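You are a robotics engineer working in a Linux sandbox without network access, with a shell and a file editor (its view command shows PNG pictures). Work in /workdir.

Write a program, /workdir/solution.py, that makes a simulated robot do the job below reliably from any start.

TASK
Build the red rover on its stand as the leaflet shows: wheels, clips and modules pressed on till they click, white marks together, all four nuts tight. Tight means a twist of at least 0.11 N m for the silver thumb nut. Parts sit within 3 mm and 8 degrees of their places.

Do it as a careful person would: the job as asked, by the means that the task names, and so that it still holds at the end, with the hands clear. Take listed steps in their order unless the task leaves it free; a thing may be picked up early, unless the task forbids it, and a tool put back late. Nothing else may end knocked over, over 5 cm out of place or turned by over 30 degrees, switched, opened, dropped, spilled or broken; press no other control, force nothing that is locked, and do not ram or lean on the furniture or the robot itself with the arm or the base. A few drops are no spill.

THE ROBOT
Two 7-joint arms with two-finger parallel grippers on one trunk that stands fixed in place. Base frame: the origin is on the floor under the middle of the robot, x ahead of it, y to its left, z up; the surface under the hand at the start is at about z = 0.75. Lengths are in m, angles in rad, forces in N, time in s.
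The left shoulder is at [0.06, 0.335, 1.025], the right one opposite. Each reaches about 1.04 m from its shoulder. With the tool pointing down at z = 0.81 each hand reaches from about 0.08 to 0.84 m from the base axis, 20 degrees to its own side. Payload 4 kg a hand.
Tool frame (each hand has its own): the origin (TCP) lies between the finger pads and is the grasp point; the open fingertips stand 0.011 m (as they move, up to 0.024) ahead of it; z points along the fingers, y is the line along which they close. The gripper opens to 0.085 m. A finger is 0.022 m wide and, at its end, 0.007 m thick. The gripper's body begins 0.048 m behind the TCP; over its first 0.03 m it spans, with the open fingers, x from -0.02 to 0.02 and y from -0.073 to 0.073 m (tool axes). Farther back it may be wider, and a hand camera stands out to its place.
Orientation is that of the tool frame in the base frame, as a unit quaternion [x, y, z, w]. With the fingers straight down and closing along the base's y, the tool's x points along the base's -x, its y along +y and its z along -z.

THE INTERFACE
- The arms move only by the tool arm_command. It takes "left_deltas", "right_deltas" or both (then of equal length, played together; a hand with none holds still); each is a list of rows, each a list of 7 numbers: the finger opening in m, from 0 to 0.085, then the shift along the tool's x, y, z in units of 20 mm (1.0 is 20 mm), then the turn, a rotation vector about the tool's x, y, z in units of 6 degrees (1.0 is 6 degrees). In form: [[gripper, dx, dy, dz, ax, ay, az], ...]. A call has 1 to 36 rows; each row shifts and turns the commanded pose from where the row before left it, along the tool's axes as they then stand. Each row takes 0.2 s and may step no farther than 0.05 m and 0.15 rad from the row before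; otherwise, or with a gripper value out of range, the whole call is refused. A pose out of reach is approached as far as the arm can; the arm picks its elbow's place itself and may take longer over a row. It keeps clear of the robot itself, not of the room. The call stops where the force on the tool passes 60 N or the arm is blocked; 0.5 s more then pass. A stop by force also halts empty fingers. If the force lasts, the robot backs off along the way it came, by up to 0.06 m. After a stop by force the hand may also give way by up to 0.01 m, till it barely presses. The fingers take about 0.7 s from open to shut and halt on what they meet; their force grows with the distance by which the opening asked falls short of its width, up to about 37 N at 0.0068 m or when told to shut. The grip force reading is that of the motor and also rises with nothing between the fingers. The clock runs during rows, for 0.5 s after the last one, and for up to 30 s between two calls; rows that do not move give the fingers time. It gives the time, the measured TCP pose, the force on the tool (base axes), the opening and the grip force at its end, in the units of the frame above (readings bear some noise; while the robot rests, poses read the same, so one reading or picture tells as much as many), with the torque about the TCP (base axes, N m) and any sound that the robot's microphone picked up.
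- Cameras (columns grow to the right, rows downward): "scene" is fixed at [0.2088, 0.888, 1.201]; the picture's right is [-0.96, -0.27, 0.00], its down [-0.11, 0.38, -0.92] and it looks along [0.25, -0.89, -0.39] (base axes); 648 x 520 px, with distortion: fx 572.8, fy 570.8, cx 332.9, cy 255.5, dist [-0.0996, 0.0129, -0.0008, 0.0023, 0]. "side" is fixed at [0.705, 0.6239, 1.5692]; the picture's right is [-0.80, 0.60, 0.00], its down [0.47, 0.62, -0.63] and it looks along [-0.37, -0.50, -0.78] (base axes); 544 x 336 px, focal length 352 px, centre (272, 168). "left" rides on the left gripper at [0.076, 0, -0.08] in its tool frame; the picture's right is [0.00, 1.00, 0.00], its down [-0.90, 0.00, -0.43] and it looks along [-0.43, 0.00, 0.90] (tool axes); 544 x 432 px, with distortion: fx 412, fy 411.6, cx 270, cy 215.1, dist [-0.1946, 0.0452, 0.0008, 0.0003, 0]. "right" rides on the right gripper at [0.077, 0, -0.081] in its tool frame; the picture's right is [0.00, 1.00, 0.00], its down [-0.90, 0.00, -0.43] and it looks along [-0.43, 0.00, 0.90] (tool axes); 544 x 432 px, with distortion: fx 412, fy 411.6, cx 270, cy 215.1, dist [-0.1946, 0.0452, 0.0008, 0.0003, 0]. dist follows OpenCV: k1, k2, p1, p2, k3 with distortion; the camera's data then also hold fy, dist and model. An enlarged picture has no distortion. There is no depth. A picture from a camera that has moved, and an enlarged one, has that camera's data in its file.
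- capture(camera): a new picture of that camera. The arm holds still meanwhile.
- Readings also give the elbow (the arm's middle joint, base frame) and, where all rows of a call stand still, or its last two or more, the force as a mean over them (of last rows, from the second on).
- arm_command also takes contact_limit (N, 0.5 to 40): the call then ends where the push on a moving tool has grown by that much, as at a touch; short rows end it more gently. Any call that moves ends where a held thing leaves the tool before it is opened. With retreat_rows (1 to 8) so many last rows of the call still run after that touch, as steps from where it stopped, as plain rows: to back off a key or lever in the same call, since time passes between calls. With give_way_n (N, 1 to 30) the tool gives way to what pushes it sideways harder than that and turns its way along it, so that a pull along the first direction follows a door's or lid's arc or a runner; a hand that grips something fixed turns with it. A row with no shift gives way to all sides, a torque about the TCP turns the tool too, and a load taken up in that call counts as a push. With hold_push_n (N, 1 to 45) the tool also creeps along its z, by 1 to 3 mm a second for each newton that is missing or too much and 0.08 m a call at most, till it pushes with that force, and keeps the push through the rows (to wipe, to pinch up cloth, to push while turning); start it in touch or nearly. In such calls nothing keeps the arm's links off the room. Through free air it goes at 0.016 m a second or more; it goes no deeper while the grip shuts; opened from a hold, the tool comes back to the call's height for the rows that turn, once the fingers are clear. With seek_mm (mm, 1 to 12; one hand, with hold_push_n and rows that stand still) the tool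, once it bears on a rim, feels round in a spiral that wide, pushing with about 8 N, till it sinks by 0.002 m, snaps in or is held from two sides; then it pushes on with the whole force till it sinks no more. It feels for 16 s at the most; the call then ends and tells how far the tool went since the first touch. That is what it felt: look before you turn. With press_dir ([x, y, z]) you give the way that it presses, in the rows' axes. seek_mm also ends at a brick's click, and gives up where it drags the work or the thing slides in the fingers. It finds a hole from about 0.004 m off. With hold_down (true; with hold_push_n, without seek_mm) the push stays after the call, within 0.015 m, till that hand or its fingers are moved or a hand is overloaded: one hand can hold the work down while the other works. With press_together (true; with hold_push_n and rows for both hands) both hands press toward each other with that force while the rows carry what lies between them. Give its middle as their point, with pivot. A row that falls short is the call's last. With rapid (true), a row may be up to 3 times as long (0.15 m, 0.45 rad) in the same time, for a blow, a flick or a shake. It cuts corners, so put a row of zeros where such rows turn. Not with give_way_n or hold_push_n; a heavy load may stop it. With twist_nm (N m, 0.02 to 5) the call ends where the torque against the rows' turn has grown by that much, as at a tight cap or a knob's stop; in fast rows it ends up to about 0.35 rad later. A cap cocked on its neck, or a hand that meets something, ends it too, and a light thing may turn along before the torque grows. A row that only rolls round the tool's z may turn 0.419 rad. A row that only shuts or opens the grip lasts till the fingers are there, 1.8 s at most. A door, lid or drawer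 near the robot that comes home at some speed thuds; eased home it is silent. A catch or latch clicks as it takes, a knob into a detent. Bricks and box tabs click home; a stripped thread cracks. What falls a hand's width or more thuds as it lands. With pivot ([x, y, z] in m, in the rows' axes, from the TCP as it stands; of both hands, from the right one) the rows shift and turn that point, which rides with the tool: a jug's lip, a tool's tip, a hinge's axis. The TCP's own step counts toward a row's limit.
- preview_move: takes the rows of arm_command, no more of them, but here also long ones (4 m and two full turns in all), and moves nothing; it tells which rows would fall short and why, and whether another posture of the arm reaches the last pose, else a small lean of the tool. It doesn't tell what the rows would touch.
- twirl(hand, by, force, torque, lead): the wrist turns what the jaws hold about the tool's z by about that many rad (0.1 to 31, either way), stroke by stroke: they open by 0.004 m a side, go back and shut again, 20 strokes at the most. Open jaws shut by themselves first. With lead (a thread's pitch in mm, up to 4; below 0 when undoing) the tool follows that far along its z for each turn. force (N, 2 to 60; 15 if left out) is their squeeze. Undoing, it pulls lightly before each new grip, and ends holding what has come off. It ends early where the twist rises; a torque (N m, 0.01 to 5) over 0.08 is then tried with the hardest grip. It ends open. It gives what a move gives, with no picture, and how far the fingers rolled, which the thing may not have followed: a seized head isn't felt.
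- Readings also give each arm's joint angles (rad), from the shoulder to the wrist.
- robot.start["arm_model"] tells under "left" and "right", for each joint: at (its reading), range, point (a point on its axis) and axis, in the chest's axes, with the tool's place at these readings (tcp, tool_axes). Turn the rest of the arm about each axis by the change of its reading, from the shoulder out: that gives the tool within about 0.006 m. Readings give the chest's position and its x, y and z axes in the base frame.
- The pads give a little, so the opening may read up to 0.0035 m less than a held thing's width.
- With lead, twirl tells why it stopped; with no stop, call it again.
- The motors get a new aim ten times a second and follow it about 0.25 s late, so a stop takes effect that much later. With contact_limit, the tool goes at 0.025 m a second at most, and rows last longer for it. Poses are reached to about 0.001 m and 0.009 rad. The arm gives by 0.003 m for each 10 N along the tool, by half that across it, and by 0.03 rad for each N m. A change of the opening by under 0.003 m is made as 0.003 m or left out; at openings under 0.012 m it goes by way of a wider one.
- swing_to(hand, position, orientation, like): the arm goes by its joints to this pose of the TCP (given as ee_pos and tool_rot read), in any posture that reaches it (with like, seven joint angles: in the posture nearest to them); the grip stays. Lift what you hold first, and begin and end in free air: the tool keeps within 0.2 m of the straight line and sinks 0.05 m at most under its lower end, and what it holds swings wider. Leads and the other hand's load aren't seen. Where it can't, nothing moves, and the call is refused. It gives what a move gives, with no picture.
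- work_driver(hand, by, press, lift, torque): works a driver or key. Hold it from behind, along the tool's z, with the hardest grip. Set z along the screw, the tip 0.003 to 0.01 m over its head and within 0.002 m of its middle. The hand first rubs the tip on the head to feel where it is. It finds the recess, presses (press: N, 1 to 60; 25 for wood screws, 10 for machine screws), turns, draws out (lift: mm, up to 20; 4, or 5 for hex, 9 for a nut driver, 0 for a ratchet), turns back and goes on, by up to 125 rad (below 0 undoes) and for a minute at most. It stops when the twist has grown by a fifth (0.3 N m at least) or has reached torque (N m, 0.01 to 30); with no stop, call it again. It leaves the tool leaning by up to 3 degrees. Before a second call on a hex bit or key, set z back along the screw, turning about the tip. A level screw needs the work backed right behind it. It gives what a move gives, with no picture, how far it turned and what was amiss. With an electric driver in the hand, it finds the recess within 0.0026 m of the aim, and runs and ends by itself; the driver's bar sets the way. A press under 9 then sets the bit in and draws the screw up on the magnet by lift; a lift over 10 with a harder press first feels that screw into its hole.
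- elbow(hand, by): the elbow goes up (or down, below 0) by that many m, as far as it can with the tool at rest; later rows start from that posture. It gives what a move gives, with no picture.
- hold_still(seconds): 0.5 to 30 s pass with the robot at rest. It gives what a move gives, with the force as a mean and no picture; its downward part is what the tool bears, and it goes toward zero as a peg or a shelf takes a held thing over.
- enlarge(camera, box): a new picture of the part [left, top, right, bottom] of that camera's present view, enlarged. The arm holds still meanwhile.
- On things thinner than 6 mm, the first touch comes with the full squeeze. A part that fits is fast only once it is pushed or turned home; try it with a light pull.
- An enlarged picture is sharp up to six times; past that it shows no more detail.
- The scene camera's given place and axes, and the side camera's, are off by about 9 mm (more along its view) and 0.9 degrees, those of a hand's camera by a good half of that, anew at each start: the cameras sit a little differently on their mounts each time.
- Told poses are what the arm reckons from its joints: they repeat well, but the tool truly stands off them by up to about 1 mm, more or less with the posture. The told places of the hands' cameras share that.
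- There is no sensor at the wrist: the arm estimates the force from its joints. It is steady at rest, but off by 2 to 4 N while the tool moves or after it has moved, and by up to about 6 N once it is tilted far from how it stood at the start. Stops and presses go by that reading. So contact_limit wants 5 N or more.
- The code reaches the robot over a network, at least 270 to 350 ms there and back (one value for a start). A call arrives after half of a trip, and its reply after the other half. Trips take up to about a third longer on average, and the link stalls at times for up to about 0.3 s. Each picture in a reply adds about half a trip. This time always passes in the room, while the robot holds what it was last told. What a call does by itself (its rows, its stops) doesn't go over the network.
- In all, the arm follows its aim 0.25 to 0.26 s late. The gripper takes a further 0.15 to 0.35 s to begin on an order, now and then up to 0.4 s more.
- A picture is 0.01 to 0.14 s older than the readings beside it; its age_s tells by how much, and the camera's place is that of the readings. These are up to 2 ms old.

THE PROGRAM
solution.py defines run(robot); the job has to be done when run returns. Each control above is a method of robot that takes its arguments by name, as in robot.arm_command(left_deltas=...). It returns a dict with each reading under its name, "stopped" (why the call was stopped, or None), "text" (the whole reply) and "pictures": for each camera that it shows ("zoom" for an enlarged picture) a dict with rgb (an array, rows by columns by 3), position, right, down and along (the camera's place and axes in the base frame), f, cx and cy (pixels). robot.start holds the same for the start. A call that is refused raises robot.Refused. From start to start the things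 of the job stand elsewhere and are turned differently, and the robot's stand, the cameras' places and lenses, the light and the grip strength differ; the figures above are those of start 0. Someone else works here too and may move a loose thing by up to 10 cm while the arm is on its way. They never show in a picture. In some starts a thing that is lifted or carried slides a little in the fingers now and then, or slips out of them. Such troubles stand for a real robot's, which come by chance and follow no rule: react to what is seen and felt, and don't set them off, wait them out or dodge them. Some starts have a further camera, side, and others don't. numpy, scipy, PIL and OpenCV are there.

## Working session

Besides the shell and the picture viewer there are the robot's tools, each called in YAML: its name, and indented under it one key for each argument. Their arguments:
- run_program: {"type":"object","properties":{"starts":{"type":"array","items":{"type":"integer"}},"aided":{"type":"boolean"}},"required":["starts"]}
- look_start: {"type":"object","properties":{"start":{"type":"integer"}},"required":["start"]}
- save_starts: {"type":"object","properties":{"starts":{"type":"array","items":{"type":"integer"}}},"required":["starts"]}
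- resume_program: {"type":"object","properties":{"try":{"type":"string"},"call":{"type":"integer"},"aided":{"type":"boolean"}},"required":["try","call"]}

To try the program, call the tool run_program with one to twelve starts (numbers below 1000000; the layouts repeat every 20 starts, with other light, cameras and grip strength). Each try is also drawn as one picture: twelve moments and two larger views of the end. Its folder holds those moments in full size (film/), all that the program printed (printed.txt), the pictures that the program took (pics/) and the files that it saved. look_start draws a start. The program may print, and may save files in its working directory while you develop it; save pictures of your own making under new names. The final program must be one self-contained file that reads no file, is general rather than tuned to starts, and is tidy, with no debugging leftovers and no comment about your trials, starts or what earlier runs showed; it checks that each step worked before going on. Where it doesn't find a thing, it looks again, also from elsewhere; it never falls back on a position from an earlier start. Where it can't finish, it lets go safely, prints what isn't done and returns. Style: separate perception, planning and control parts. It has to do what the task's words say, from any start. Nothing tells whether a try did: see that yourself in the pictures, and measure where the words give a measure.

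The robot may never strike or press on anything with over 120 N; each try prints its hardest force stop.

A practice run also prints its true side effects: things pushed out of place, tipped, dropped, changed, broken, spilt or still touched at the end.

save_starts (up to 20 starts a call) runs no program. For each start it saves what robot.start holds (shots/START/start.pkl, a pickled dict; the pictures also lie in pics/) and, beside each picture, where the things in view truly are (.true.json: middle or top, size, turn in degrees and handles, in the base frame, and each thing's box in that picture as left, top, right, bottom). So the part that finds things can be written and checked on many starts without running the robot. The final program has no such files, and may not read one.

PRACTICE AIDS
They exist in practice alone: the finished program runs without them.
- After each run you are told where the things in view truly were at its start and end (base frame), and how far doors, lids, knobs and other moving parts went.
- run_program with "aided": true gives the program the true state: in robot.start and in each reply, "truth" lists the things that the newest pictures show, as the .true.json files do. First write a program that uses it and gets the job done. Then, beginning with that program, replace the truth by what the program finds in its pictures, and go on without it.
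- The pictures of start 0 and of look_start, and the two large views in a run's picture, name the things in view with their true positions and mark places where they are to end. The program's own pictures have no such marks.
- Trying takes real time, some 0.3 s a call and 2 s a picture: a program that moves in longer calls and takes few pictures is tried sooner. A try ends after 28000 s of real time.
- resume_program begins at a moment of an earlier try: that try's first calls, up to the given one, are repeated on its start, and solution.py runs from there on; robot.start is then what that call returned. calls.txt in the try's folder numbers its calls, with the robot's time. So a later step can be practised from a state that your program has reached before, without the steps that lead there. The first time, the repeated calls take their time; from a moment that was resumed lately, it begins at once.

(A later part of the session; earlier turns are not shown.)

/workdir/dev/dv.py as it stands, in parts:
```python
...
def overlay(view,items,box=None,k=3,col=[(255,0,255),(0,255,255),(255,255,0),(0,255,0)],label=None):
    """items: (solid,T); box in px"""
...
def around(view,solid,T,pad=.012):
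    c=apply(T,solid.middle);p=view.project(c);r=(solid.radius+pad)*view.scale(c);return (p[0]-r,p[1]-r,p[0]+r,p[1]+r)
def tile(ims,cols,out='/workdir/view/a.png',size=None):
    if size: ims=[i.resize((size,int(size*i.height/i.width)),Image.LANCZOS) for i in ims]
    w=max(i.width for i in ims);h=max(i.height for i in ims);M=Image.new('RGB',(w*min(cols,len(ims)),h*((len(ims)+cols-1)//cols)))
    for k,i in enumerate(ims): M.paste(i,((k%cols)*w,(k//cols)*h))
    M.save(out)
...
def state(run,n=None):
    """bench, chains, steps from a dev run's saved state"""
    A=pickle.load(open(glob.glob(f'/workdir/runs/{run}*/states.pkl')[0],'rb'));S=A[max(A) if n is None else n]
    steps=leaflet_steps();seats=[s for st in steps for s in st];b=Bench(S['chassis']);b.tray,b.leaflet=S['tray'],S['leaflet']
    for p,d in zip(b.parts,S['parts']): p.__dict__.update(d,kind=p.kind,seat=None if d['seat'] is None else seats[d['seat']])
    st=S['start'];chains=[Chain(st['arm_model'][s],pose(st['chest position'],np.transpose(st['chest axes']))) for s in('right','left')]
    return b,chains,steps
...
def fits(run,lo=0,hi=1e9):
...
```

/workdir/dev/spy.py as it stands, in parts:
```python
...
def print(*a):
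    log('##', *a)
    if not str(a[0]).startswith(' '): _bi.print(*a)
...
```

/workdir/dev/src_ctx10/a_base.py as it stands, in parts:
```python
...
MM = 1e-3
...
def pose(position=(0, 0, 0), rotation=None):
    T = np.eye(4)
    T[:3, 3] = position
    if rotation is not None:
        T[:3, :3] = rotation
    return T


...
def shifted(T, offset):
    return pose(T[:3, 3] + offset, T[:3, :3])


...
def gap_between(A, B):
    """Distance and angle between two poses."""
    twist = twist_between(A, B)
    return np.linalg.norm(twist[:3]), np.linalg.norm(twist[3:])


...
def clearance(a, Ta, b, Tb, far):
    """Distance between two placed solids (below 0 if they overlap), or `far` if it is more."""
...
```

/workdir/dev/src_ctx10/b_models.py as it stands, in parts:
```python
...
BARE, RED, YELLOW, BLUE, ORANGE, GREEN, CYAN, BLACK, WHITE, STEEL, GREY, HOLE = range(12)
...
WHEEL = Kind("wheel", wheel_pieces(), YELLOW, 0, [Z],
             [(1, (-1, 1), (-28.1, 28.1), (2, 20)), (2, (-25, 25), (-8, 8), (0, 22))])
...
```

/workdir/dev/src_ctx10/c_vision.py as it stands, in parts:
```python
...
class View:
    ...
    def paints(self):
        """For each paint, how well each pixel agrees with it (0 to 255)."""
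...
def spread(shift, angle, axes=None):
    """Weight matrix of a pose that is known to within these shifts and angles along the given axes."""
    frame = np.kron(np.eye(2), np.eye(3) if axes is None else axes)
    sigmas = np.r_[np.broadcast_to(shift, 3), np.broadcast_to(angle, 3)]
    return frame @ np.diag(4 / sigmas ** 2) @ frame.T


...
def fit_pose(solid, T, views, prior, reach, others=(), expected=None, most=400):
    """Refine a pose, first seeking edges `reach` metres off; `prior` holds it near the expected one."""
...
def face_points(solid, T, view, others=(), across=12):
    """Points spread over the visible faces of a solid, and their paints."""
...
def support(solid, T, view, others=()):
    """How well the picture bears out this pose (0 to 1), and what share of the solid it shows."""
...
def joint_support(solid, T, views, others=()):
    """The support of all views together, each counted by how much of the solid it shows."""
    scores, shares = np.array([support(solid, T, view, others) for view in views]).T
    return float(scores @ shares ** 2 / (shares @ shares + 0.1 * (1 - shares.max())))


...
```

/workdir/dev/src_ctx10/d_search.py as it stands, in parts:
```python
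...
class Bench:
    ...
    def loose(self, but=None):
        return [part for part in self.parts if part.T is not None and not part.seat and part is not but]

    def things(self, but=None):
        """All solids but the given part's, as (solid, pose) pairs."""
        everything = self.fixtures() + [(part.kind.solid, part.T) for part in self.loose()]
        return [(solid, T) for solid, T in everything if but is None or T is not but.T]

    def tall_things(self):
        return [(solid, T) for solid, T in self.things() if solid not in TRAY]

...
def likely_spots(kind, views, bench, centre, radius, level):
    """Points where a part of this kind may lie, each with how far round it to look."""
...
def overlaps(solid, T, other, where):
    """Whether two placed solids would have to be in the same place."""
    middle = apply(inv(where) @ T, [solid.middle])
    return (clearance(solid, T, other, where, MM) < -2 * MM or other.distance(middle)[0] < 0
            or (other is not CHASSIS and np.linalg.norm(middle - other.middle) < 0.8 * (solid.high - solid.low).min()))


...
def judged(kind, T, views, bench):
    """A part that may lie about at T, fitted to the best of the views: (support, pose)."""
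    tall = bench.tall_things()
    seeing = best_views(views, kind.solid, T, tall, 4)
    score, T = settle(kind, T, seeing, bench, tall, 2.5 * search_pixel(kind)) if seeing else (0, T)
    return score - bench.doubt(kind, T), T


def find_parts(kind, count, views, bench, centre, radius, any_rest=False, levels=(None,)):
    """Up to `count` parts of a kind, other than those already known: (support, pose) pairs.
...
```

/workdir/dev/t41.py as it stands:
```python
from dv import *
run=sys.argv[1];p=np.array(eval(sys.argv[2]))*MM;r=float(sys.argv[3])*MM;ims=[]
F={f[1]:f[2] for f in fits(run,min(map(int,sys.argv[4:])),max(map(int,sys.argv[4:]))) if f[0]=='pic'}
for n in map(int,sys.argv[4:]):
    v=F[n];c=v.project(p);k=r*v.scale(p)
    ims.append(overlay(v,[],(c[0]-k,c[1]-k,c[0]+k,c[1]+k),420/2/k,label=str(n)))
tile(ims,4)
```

```bash
cd /workdir; sed -n 95,232p src/a_base.py; sed -n '/^def outline_of/,/^def pad_view/p' src/c_vision.py
```

```text
    if bevel:
        corners = np.vstack([corners - signs * bevel * (1 - axis) for axis in np.eye(3)])
    return corners, paint


def lathe(profile, paint, at=(0, 0, 0), axis=2, sides=24):
    """A convex turned piece from (radius, height) pairs in mm."""
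    a = np.arange(sides) * 2 * math.pi / sides
    points = np.vstack([np.c_[r * np.cos(a), r * np.sin(a), np.full(sides, h)] for r, h in profile])
    return np.roll(points, axis - 2, axis=1) + at, paint


def disc(radius, span, paint, **placing):
    return lathe([(radius, span[0]), (radius, span[1])], paint, **placing)


def wall(axis, inner, outer, span, height, lead, paint, foot=0.0):
    """An upright wall across the x (0) or y (1) axis whose inner top edge is a lead-in."""
    lip = inner + math.copysign(lead[0], outer - inner)
    section = [(inner, foot), (outer, foot), (outer, height), (lip, height), (inner, height - lead[1])]
    points = np.array([(a, s, h) for a, h in section for s in span], float)
    return (points[:, [1, 0, 2]] if axis else points), paint


def socket(middle, half_x, half_y, thick, height, lead, paint):
    """Four walls round a rectangular seat that lies on the x axis."""
    walls = []
    for s in (-1, 1):
        walls.append(wall(0, middle + s * half_x, middle + s * (half_x + thick),
                          (-half_y - thick, half_y + thick), height, lead, paint))
        walls.append(wall(1, s * half_y, s * (half_y + thick),
                          (middle - half_x - thick, middle + half_x + thick), height, lead, paint))
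    return walls


class Solid:
    """A rigid shape: the union of painted convex pieces (given in mm, kept in m)."""

    CREASE = math.cos(25 * DEG)

    def __init__(self, pieces):
        vertices, triangles, planes, edges, paints, starts, owners = [], [], [], [], [], [], []
        for index, (points, paint) in enumerate(pieces):
            hull = ConvexHull(points * MM)
            _, first, face = np.unique(np.round(hull.equations, 5) + 0.0, axis=0,
                                       return_index=True, return_inverse=True)
            face = face.ravel() + len(planes)
            for i, (corners, others) in enumerate(zip(hull.simplices, hull.neighbors)):
                for k, j in enumerate(others):
                    if i < j and face[i] != face[j]:
                        edges.append((*(np.delete(corners, k) + len(vertices)), face[i], face[j]))
            starts.append(len(planes))
            triangles.extend(points[hull.simplices] * MM)
            vertices.extend(points * MM)
            planes.extend(hull.equations[first])
            paints.extend([paint] * len(first))
            owners.extend([index] * len(first))
        self.vertices, self.triangles, self.planes = np.array(vertices), np.array(triangles), np.array(planes)
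        self.edges, self.starts = np.array(edges), np.array(starts)
        self.paints, self.owners = np.array(paints), np.array(owners)
        normals = self.planes[:, :3]
        self.sharp = (normals[self.edges[:, 2]] * normals[self.edges[:, 3]]).sum(1) < self.CREASE
        self.low, self.high = self.vertices.min(0), self.vertices.max(0)
        self.middle = (self.low + self.high) / 2
        self.radius = np.linalg.norm(self.vertices - self.middle, axis=1).max()

    def cast(self, eye, rays):
        """Range along each ray (inf for a miss) and the face that it hits."""
        slope = (rays @ self.planes[:, :3].T).astype(np.float32)
        slope[np.abs(slope) < 1e-9] = 1e-9
        ranges = -(self.planes[:, :3] @ eye + self.planes[:, 3]).astype(np.float32) / slope
        entries = np.where(slope < 0, ranges, -np.inf)
        enter = np.maximum.reduceat(entries, self.starts, axis=1)
        leave = np.minimum.reduceat(np.where(slope > 0, ranges, np.inf), self.starts, axis=1)
        enter[(enter >= leave) | (enter <= 0)] = np.inf
        piece = enter.argmin(1)
        face = np.where(self.owners == piece[:, None], entries, -np.inf).argmax(1)
        return enter[np.arange(len(rays)), piece].astype(float), face

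    def distance(self, points):
        """Signed distance of points from the solid (a lower bound off its corners)."""
        heights = points @ self.planes[:, :3].T + self.planes[:, 3]
        return np.maximum.reduceat(heights, self.starts, axis=1).min(1)

    def wire(self):
        """Points along the edges, close enough to stand for the solid in a contact test."""
        ends = self.vertices[self.edges[:, :2]]
        counts = np.ceil(np.linalg.norm(ends[:, 1] - ends[:, 0], axis=1) / (self.radius / 30 + 2 * MM))
        points = np.vstack([np.linspace(a, b, int(n) + 1) for (a, b), n in zip(ends, counts)])
        return points[np.unique(np.round(points / (1.5 * MM)), axis=0, return_index=True)[1]]

    @functools.cache
    def skin(self, spacing):
        """Points all over the surface, about that far apart."""
        points = [self.vertices]
        for a, b, c in self.triangles:
            count = math.ceil(1.5 * np.linalg.norm([b - a, c - b, a - c], axis=1).max() / spacing)
            s, t = np.array(np.triu_indices(count + 1)) / count
            points.append(a + np.outer(s, b - a) + np.outer(1 - t, c - a))
        points = np.vstack([points[0], self.wire, *points[1:]])
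        points = points[np.sort(np.unique(np.round(points / spacing), axis=0, return_index=True)[1])]
        return np.vstack([self.vertices, points[self.distance(points) > -0.5 * MM]])

    def tops(self, T, xs, ys):
        """The height of the solid, placed at T, over a grid (-inf beside it)."""
        planes = (self.planes @ inv(T)).astype(np.float32)
        planes[np.abs(planes[:, 2]) < 1e-6, 2] = 1e-6
        heights = np.full((len(xs), len(ys)), -np.inf, np.float32)
        for piece in np.split(planes, self.starts[1:]):
            top, bottom = np.full((2, *heights.shape), np.inf, np.float32) * np.float32([[[1]], [[-1]]])
            for a, b, c, d in piece:
                level = np.add.outer(np.float32(xs) * (-a / c), (np.float32(ys) * b + d) / -c)
                top, bottom = (np.minimum(top, level), bottom) if c > 0 else (top, np.maximum(bottom, level))
            np.maximum(heights, np.where(top >= bottom, top, -np.inf), out=heights)
        return heights

    def box_distance(self, points):
        """Distance of points from the bounding box."""
        return np.linalg.norm(np.maximum(np.abs(points - self.middle) - (self.high - self.middle), 0), axis=1)

    def box_gap(self, other, T):
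        """A lower bound on the distance from another solid that stands at T in this one's frame."""
        reach = self.high - self.middle + np.abs(T[:3, :3]) @ (other.high - other.middle)
        return (np.abs(apply(T, other.middle) - self.middle) - reach).max()


def clearance(a, Ta, b, Tb, far):
    """Distance between two placed solids (below 0 if they overlap), or `far` if it is more."""
    b_in_a, a_in_b = inv(Ta) @ Tb, inv(Tb) @ Ta
    if a.box_gap(b, b_in_a) > far or b.box_gap(a, a_in_b) > far:
        return far
    least = far
    for solid, points in ((a, apply(b_in_a, b.wire)), (b, apply(a_in_b, a.wire))):
        points = points[solid.box_distance(points) < least]
        if len(points):
            least = min(least, solid.distance(points).min())
    return least
def outline_of(solid, T, view, others=(), most=400):
    eye = apply(inv(T), view.eye)
    facing = solid.planes[:, :3] @ eye + solid.planes[:, 3] > 0
    a, b = facing[solid.edges[:, 2]], facing[solid.edges[:, 3]]
    ends = solid.vertices[solid.edges[(a != b) | (a & b & solid.sharp), :2]]
    pixels = view.project(apply(T, ends))
    lengths = np.minimum(np.linalg.norm(pixels[:, 1] - pixels[:, 0], axis=1), 1500)
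    lengths[((pixels < 0).all(1) | (pixels > view.size).all(1)).any(1)] = 0
    reach = np.cumsum(lengths)
    stations = np.arange(0.7, reach[-1], max(2.5, reach[-1] / (1.6 * most)))
    index = np.searchsorted(reach, stations)
    spans = ends[index, 1] - ends[index, 0]
    points = ends[index, 1] - spans * ((reach[index] - stations) / lengths[index])[:, None]
    keep = view.shows(apply(T, points), others)
    points, tangents = points[keep], spans[keep] / np.linalg.norm(spans[keep], axis=1, keepdims=True)

    rays = points - eye
    ranges = np.linalg.norm(rays, axis=1)
    rays /= ranges[:, None]
    aside = cross(rays, tangents)
    sine = np.linalg.norm(aside, axis=1)
    aside *= (1 / view.f[0] / (sine + 1e-9))[:, None]
    hits, faces = (r.reshape(4, -1) for r in
                   solid.cast(eye, np.vstack([rays + k * aside for k in (-1.2, 1.2, -0.02, 0.02)])))
    paints = np.where(np.isfinite(hits[:2]), solid.paints[faces[:2]], BARE)
    bend = (solid.planes[faces[0], :3] * solid.planes[faces[1], :3]).sum(1)
    border = paints[0] != paints[1]
    keep = (hits[2:].min(0) > ranges - 0.3 * MM) & (sine > 0.15) & (border | ((bend < 0.8) & (paints[0] != BARE)))
    weights = np.where(border, 1.0, np.where(bend < 0.4, 0.5, 0.2))
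    return Outline(points[keep], tangents[keep], paints.T[keep], weights[keep])


def find_edges(view, outline, pixels, normals, reach):
    """Offset along each normal to the picture's best matching edge, and how clear that is (0 to 1)."""
    step = 0.5 if reach <= 6 else 1.0
    offsets = np.arange(-reach - 2, reach + 2.01, step)
    profile = 0
    for shift in (-1.5, 0, 1.5):
        at = ((pixels + shift * normals[:, ::-1] * (1, -1))[:, None]
              + offsets[:, None] * normals[:, None]).astype(np.float32)
        profile = profile + cv2.remap(view.smooth, at[..., 0], at[..., 1], cv2.INTER_CUBIC,
                                      borderMode=cv2.BORDER_REPLICATE) / 3
    slope = np.linalg.norm(profile[:, 2:] - profile[:, :-2], axis=2) / (2 * step)
    k = int(2 / step)
    before, after = profile[:, :-2 * k], profile[:, 2 * k:]
    peak, lower, upper = (slope[:, k - 1 + s:slope.shape[1] - k + 1 + s] for s in (0, -1, 1))

    def tint(rgb):
        return (rgb - rgb.mean(2, keepdims=True)) / (rgb.max(2, keepdims=True) + 0.1)

    first, second = outline.paints.T
    hue_step = ((tint(after) - tint(before)) * (TINT[second] - TINT[first])[:, None]).sum(2)
    shade_step = (after - before).mean(2) * (SHADE[second] - SHADE[first])[:, None]
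    agreement = np.clip(0.7 + 0.6 * np.tanh(hue_step / 0.1) + 0.3 * np.tanh(shade_step / 0.05), 0.05, 1.0)
    excess = np.maximum(peak - 1.5 * view.grain, 0)
    clear = np.where((peak >= upper) & (peak > lower), excess / (excess + 0.008 + view.grain), 0) * agreement
    best = (clear * np.exp(-0.5 * (offsets[k:-k] / (0.8 * reach)) ** 2)).argmax(1)
    rows = np.arange(len(best))
    a, b, c = lower[rows, best], peak[rows, best], upper[rows, best]
    fine = np.clip(0.5 * (a - c) / np.minimum(a - 2 * b + c, -1e-6), -0.5, 0.5)
    return offsets[k:-k][best] + fine * step, clear[rows, best]


def edge_equations(view, outline, T, reach):
    """Normal equations for the twist of T that brings the outline onto the picture's edges."""
    if len(outline.points) < 6:
        return np.zeros((6, 6)), np.zeros(6)
    world, pixels, normals = outline.project(T, view)
    offsets, clear = find_edges(view, outline, pixels, normals, reach)
    weights = outline.weights * clear ** 2 / (1 + (offsets / (0.4 * reach)) ** 2) / max(1.0, reach / 2) ** 2
    push = np.stack([((view.project(world + 1e-5 * axis) - pixels) * normals).sum(1) / 1e-5 for axis in (X, Y, Z)], 1)
    J = np.c_[push, cross(world - T[:3, 3], push)]
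    return J.T @ (J * weights[:, None]), J.T @ (weights * offsets)


def spread(shift, angle, axes=None):
    """Weight matrix of a pose that is known to within these shifts and angles along the given axes."""
    frame = np.kron(np.eye(2), np.eye(3) if axes is None else axes)
    sigmas = np.r_[np.broadcast_to(shift, 3), np.broadcast_to(angle, 3)]
    return frame @ np.diag(4 / sigmas ** 2) @ frame.T


def range_doubt(view, point):
    """The covariance that goes with judging the range of a thing by its size in one picture."""
    ray = np.r_[point - view.eye, 0, 0, 0]
    return np.outer(ray, ray) * RANGE_ERROR ** 2 / 4


def fit_pose(solid, T, views, prior, reach, others=(), expected=None, most=400):
    """Refine a pose, first seeking edges `reach` metres off; `prior` holds it near the expected one."""
    expected = T if expected is None else expected
    widest = max(view.scale(apply(T, solid.middle)) for view in views) * reach
    rounds = max(0, math.ceil(math.log(max(widest, 2) / 2, 1.4))) + 3
    doubts = [range_doubt(view, apply(T, solid.middle)) for view in views]
    outlines = None
    for index in range(rounds):
        if index % 3 == 0:
            outlines = [outline_of(solid, T, view, others, most) for view in views]
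        H, g = prior.copy(), prior @ twist_between(T, expected)
        for view, outline, doubt in zip(views, outlines, doubts):
            pixels = view.scale(apply(T, solid.middle)) * reach / 1.4 ** index
            dH, dg = edge_equations(view, outline, T, int(np.clip(round(pixels), 2, 40)))
            softened = np.linalg.inv(np.eye(6) + dH @ doubt)
            H, g = H + softened @ dH, g + softened @ dg
        T = nudged(T, np.linalg.solve(H, g))
    return T


def face_points(solid, T, view, others=(), across=12):
    """Points spread over the visible faces of a solid, and their paints."""
    eye = apply(inv(T), view.eye)
    toward = unit(solid.middle - eye)
    u = unit(cross(toward, [0.3, 0.5, 0.8]))
    frame = np.array([u, cross(toward, u)])
    flat = (solid.vertices - solid.middle) @ frame.T
    grid = np.stack(np.meshgrid(*(np.linspace(a, b, 2 * across + 1)[1::2] for a, b in zip(flat.min(0), flat.max(0)))), -1)
    rays = solid.middle + grid.reshape(-1, 2) @ frame - eye
    ranges, faces = solid.cast(eye, rays)
    hit = np.isfinite(ranges)
    points = eye + rays[hit] * ranges[hit, None]
    keep = view.shows(apply(T, points), others)
    return points[keep], solid.paints[faces[hit]][keep], keep.mean() if len(keep) else 0.0


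def support(solid, T, view, others=()):
    """How well the picture bears out this pose (0 to 1), and what share of the solid it shows."""
    outline = outline_of(solid, T, view, others)
    points, paints, share = face_points(solid, T, view, others, across=16)
    if len(outline.points) < 10 or len(points) < 5:
        return 0.0, 0.0
    _, pixels, normals = outline.project(T, view)
    slack = max(1.0, 0.2 * MM * view.scale(apply(T, solid.middle)))
    offsets, clear = find_edges(view, outline, pixels, normals, math.ceil(2 * slack))
    edges = np.average(clear * np.exp(-0.5 * (offsets / slack) ** 2), weights=outline.weights)
    u, v = np.round(view.project(apply(T, points))).astype(int).T
    colours = view.paints[paints, v, u].mean() / 255
    return float(edges * (0.35 + 0.65 * colours)), float(share)


def joint_support(solid, T, views, others=()):
    """The support of all views together, each counted by how much of the solid it shows."""
    scores, shares = np.array([support(solid, T, view, others) for view in views]).T
    return float(scores @ shares ** 2 / (shares @ shares + 0.1 * (1 - shares.max())))


def pad_view(views):
```

```bash
cd /workdir/dev; export OMP_NUM_THREADS=1; python3 t41.py 026_start110 572,300,757 70 645 648 653 636; cp ../view/a.png ../view/b1.png; python3 t41.py 026_start109 484,-35,761 70 469 472 475 463; cp ../view/a.png ../view/b2.png; python3 t41.py 026_start108 553,-65,766 70 616 619 622 610; cp ../view/a.png ../view/b3.png; python3 -c "
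from dv import *
tile([Image.open(f'/workdir/view/b{i}.png') for i in (1,2,3)],1)"
```

```text
(no output)
```

View /workdir/view/a.png

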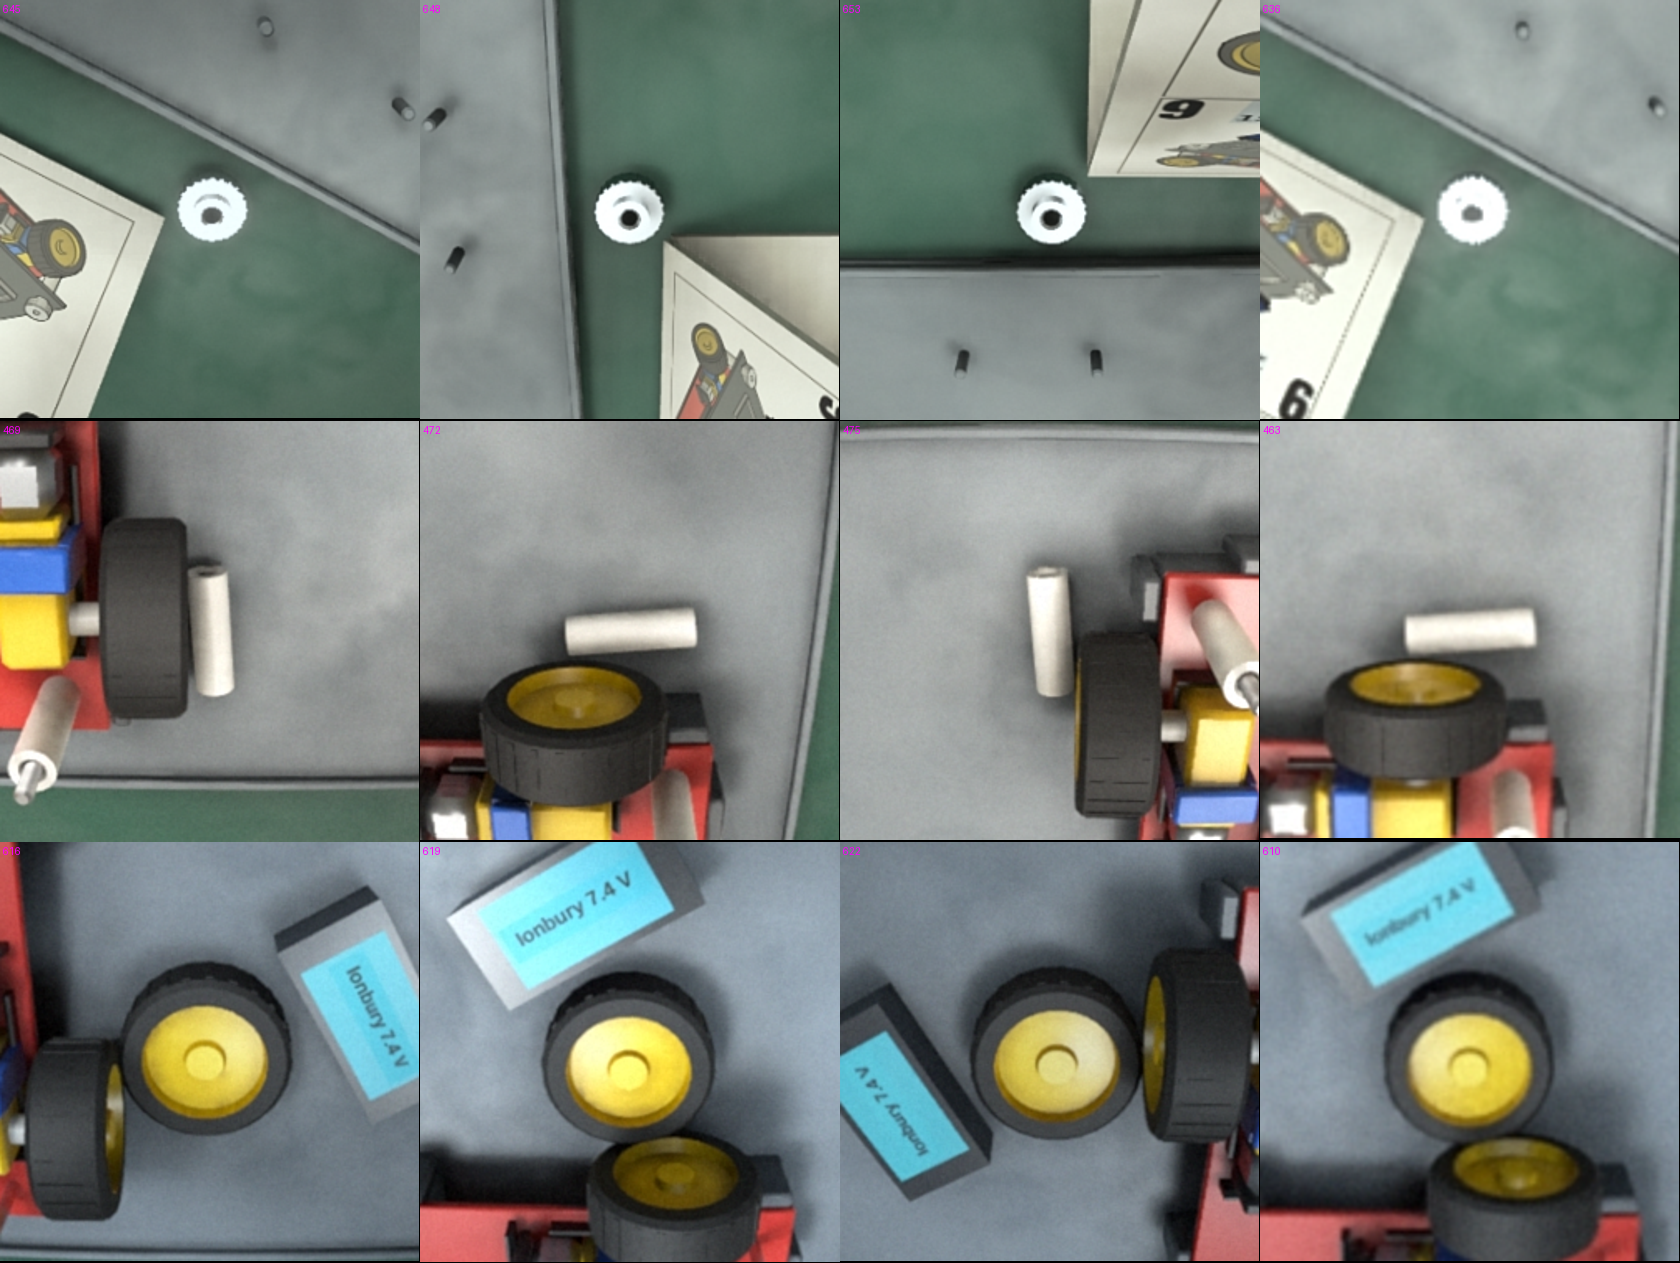

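```bash
cd /workdir/dev; export OMP_NUM_THREADS=1; cat > t51.py <<'E'
from dv import *
b,chains,steps=state('026_start108')
V={f[1]:f[2] for f in fits('026_start108',440,625) if f[0]=='pic'};print(list(V))
views=[V[n] for n in list(V) if 604<=n<=613];print(len(views))
for p in b.loose():
    if np.linalg.norm(p.middle-[.553,-.065,.766])<.2:
        others=b.things(but=p);s=p.kind.solid
        seeing=[v for v in views if face_points(s,p.T,v,others)[2]>.7]
        T=fit_pose(s,p.T,seeing,spread(2*MM,.05),3*MM,others) if seeing else p.T
        print(p.kind.name,p.middle,len(seeing),joint_support(s,T,seeing,others) if seeing else None,gap_between(T,p.T))
v=views[1];ims=[overlay(v,[(p.kind.solid,p.T) for p in b.parts if p.T is not None],k=1.5) for v in views];tile(ims,2)
E
python3 t51.py
```

```text
[443, 457, 460, 463, 466, 469, 472, 475, 478, 481, 484, 487, 490, 495, 498, 501, 504, 507, 510, 513, 516, 519, 523, 526, 529, 532, 535, 538, 542, 545, 548, 551, 554, 557, 560, 563, 566, 570, 573, 576, 579, 582, 585, 589, 592, 595, 598, 601, 604, 607, 610, 613, 616, 619, 622]
4
battery [ 0.534 -0.011  0.766] 4 0.3862958241357889 (np.float64(0.0009332098226371215), np.float64(0.006348804681722285))
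line sensor [0.424 0.055 0.764] 3 0.5789150185835908 (np.float64(0.0019032518261599776), np.float64(0.009373626625228186))
sonar [0.734 0.02  0.758] 3 0.49338467213364806 (np.float64(0.0010353884543028795), np.float64(0.03674029311636245))
nut [0.662 0.092 0.757] 4 0.554852125937584 (np.float64(0.0007661337767544889), np.float64(0.00700753086779188))
```

View /workdir/view/a.png

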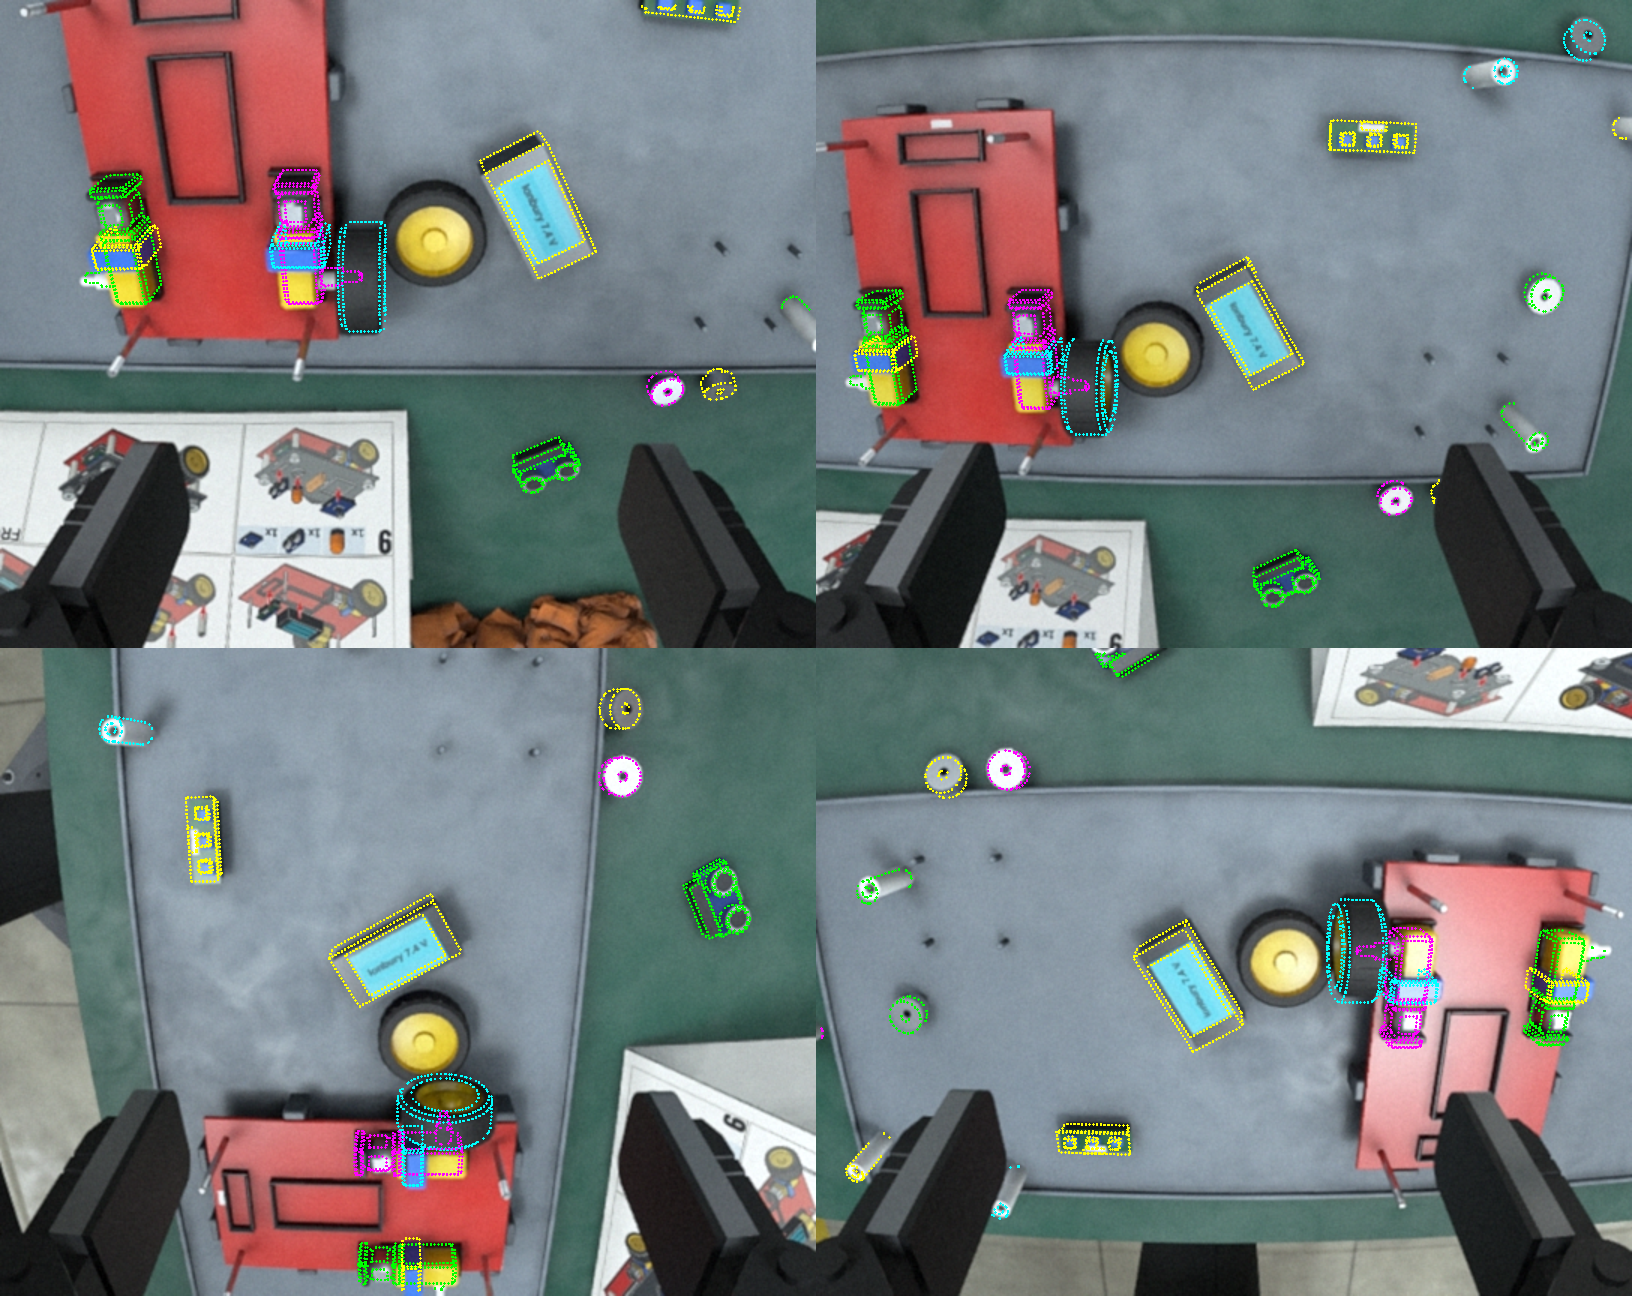

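```bash
cd /workdir/dev; export OMP_NUM_THREADS=1; sed -n '1,/^def outline_of/p' ../src/c_vision.py | head -140; cat >> t51.py <<'E'
c=np.array([.553,-.065,.755]);b.letdowns=[]
print(likely_spots(WHEEL,views,b,c,.14,None))
T=pose([.553,-.067,.755]);
for d in (0,.004,-.004):
  s,T2=judged(WHEEL,shifted(T,d*Y),views,b);print(s,T2[:3,3])
print([support(WHEEL.solid,T2,v,b.tall_things()) for v in views])
print([ (clearance(WHEEL.solid,T2,s,w,MM), overlaps(WHEEL.solid,T2,s,w)) for s,w in b.tall_things() if clearance(WHEEL.solid,T2,s,w,MM)<MM])
print(find_parts(WHEEL,2,views,b,c,.14))
tile([overlay(v,[(WHEEL.solid,T2)],around(v,WHEEL.solid,T2,.02),4) for v in views]+[Image.fromarray(v.paints[YELLOW]) for v in views],4)
E
python3 t51.py
```

```text
from b_models import *


# ======================================================================================
# Perception: fitting the models' edges to pictures
# ======================================================================================

HUES = {RED: (2, 14, 0.22), YELLOW: (50, 14, 0.25), BLUE: (222, 17, 0.30),
        ORANGE: (26, 12, 0.42), GREEN: (130, 40, 0.15), CYAN: (182, 16, 0.25)}
TINT = np.zeros((12, 3))
for _paint, _rgb in {RED: (1, 0, 0), YELLOW: (1, 0.8, 0), BLUE: (0, 0.3, 1), ORANGE: (1, 0.45, 0),
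                     GREEN: (0, 1, 0.2), CYAN: (0, 1, 1)}.items():
    TINT[_paint] = unit(np.array(_rgb) - np.mean(_rgb))
SHADE = np.zeros(12)
SHADE[[BLACK, HOLE, WHITE]] = -0.6, -1.0, 1.0
EDGE_BINS = 8
RANGE_ERROR = 0.01


def ramp(value, low, high):
    return np.clip((value - low) / (high - low), 0, 1)


def recent(method):
    """A property that is kept only for the last few views, as it takes much memory."""
    return property(functools.lru_cache(10)(method))


class View:
    """A picture, the place of its camera, and what of the robot stands in it."""

    def __init__(self, picture, position=None, correction=None, blockers=()):
        u, _, vt = np.linalg.svd(np.c_[picture["right"], picture["down"], picture["along"]])
        self.told = pose(picture["position"] if position is None else position, u @ vt)
        self.T = self.told if correction is None else self.told @ correction
        self.f = np.array([picture["f"], picture.get("fy", picture["f"])], float)
        self.centre = np.array([picture["cx"], picture["cy"]], float)
        self.dist = np.array(picture["dist"], float) if "dist" in picture else None
        self.rgb = np.ascontiguousarray(picture["rgb"][..., :3])
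        self.size = np.array(self.rgb.shape[1::-1])
        self.blockers = list(blockers)

    def with_pixels(self, rgb):
        """A view from the same place that shows this picture of any size."""
        other = View.__new__(View)
        other.told, other.T, other.dist, other.blockers = self.told, self.T, self.dist, self.blockers
        other.rgb, other.size = rgb, np.array(rgb.shape[1::-1])
        other.f, other.centre = self.f * other.size / self.size, (self.centre + 0.5) * other.size / self.size - 0.5
        return other

    def half(self):
        """The same view with half as many pixels."""
        size = np.round(self.size / math.sqrt(2)).astype(int)
        return self.with_pixels(cv2.resize(self.rgb, tuple(size), interpolation=cv2.INTER_AREA))

    def coarse(self, point, pixel):
        """The view reduced till a pixel covers about that length at this point."""
        return self if self.scale(point) * pixel < 1.2 or self.size[1] < 70 else self.half.coarse(point, pixel)

    @property
    def eye(self):
        return self.T[:3, 3]

    def project(self, points):
        local = (np.asarray(points) - self.eye) @ self.T[:3, :3]
        p = local[..., :2] / np.maximum(local[..., 2:], 0.01)
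        if self.dist is not None:
            k1, k2, p1, p2, k3 = self.dist
            r2 = np.minimum((p * p).sum(-1, keepdims=True), 4)
            p = (p * (1 + r2 * (k1 + r2 * (k2 + r2 * k3))) + 2 * p * (p @ [p2, p1])[..., None] + r2 * [p2, p1])
        return p * self.f + self.centre

    def on_level(self, pixel, z):
        """The point at height z that shows at this pixel."""
        p = (np.asarray(pixel, float) - self.centre) / self.f
        if self.dist is not None:
            p = cv2.undistortPoints(p.reshape(1, 1, 2), np.eye(3), self.dist).ravel()
        ray = self.T[:3, :3] @ np.r_[p, 1]
        return self.eye + ray * (z - self.eye[2]) / min(ray[2], -0.05)

    def scale(self, point):
        """Pixels for each metre at this point."""
        return self.f[0] / max(0.02, (point - self.eye) @ self.T[:3, 2])

    def inside(self, pixels, border=3):
        return ((pixels >= border) & (pixels <= self.size - 1 - border)).all(-1)

    def hidden(self, points, others=(), slack=0.5 * MM):
        """Which points lie behind the fingers or the other (solid, pose) pairs."""
        rays = points - self.eye
        ranges = np.linalg.norm(rays, axis=1)
        rays = rays / ranges[:, None]
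        hidden = np.zeros(len(points), bool)
        for solid, T in [*self.blockers, *others]:
            toward = apply(T, solid.middle) - self.eye
            along = rays @ toward
            near = np.flatnonzero((toward @ toward - along ** 2 < solid.radius ** 2) & (along - solid.radius < ranges))
            if len(near):
                hidden[near] |= solid.cast(apply(inv(T), self.eye), rays[near] @ T[:3, :3])[0] < ranges[near] - slack
        return hidden

    def shows(self, points, others=(), border=3):
        points = np.atleast_2d(points)
        return self.inside(self.project(points), border) & ~self.hidden(points, others)

    def brightness(self, points):
        return self.smooth[tuple(np.round(self.project(points)).astype(int).T[::-1])].max(1)

    @recent
    def smooth(self):
        return cv2.GaussianBlur(self.rgb.astype(np.float32) / 255, (0, 0), 0.8)

    def grain(self):
        """The size of the brightness steps that noise alone makes."""
        steps = np.linalg.norm(self.smooth[::3, 1:] - self.smooth[::3, :-1], axis=2)
        return max(0.003, float(np.median(steps)))

    @recent
    def paints(self):
        """For each paint, how well each pixel agrees with it (0 to 255)."""
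        hue, saturation, value = cv2.split(cv2.cvtColor(self.smooth, cv2.COLOR_RGB2HSV))
        maps = np.zeros((12, *hue.shape), np.uint8)
        coloured, usual = 255 * ramp(value * saturation, 0.03, 0.07), np.median(value[::3, ::3])
        for paint, (middle, width, least) in HUES.items():
            off = 180 - np.abs(np.abs(hue - middle) - 180)
            maps[paint] = coloured * ramp(off, width + 5, width - 3) * ramp(saturation, least - 0.06, least + 0.08)
        plain = 255 * np.maximum(ramp(saturation, 0.4, 0.25), ramp(value * saturation, 0.09, 0.05))
        maps[[STEEL, GREY]] = plain
        maps[WHITE] = plain * ramp(value, 0.7 * usual, min(0.9, 1.3 * usual))
        maps[BLACK] = plain * (0.6 + 0.4 * ramp(value, usual, 0.6 * usual))
        maps[HOLE] = 255 * (0.5 + 0.5 * ramp(value, usual, 0.6 * usual))
        return maps

    @recent
    def edge_maps(self):
        """For each direction across an edge, how clearly each pixel lies on one (0 to 255)."""
        gx, gy = (cv2.Sobel(self.smooth, cv2.CV_32F, dx, 1 - dx, scale=1 / 8) for dx in (1, 0))
        xx, xy, yy = (cv2.transform(a * b, np.ones((1, 3))) for a, b in ((gx, gx), (gx, gy), (gy, gy)))
[443, 457, 460, 463, 466, 469, 472, 475, 478, 481, 484, 487, 490, 495, 498, 501, 504, 507, 510, 513, 516, 519, 523, 526, 529, 532, 535, 538, 542, 545, 548, 551, 554, 557, 560, 563, 566, 570, 573, 576, 579, 582, 585, 589, 592, 595, 598, 601, 604, 607, 610, 613, 616, 619, 622]
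4
battery [ 0.534 -0.011  0.766] 4 0.3862958241357889 (np.float64(0.0009332098226371215), np.float64(0.006348804681722285))
line sensor [0.424 0.055 0.764] 3 0.5789150185835908 (np.float64(0.0019032518261599776), np.float64(0.009373626625228186))
sonar [0.734 0.02  0.758] 3 0.49338467213364806 (np.float64(0.0010353884543028795), np.float64(0.03674029311636245))
nut [0.662 0.092 0.757] 4 0.554852125937584 (np.float64(0.0007661337767544889), np.float64(0.00700753086779188))
[(array([ 0.553, -0.063,  0.755]), 0.018)]
0.349516637676318 [ 0.552 -0.067  0.754]
0.3806645374446815 [ 0.552 -0.067  0.755]
0.34694574046549786 [ 0.552 -0.067  0.754]
[(0.7643554042657931, 0.9850746268656716), (0.7130482228604573, 0.9801980198019802), (0.695941323943229, 0.9950980392156863), (0.5749250797491373, 0.9853658536585366)]
[(np.float64(-0.002862291859611725), np.True_)]
[]
```

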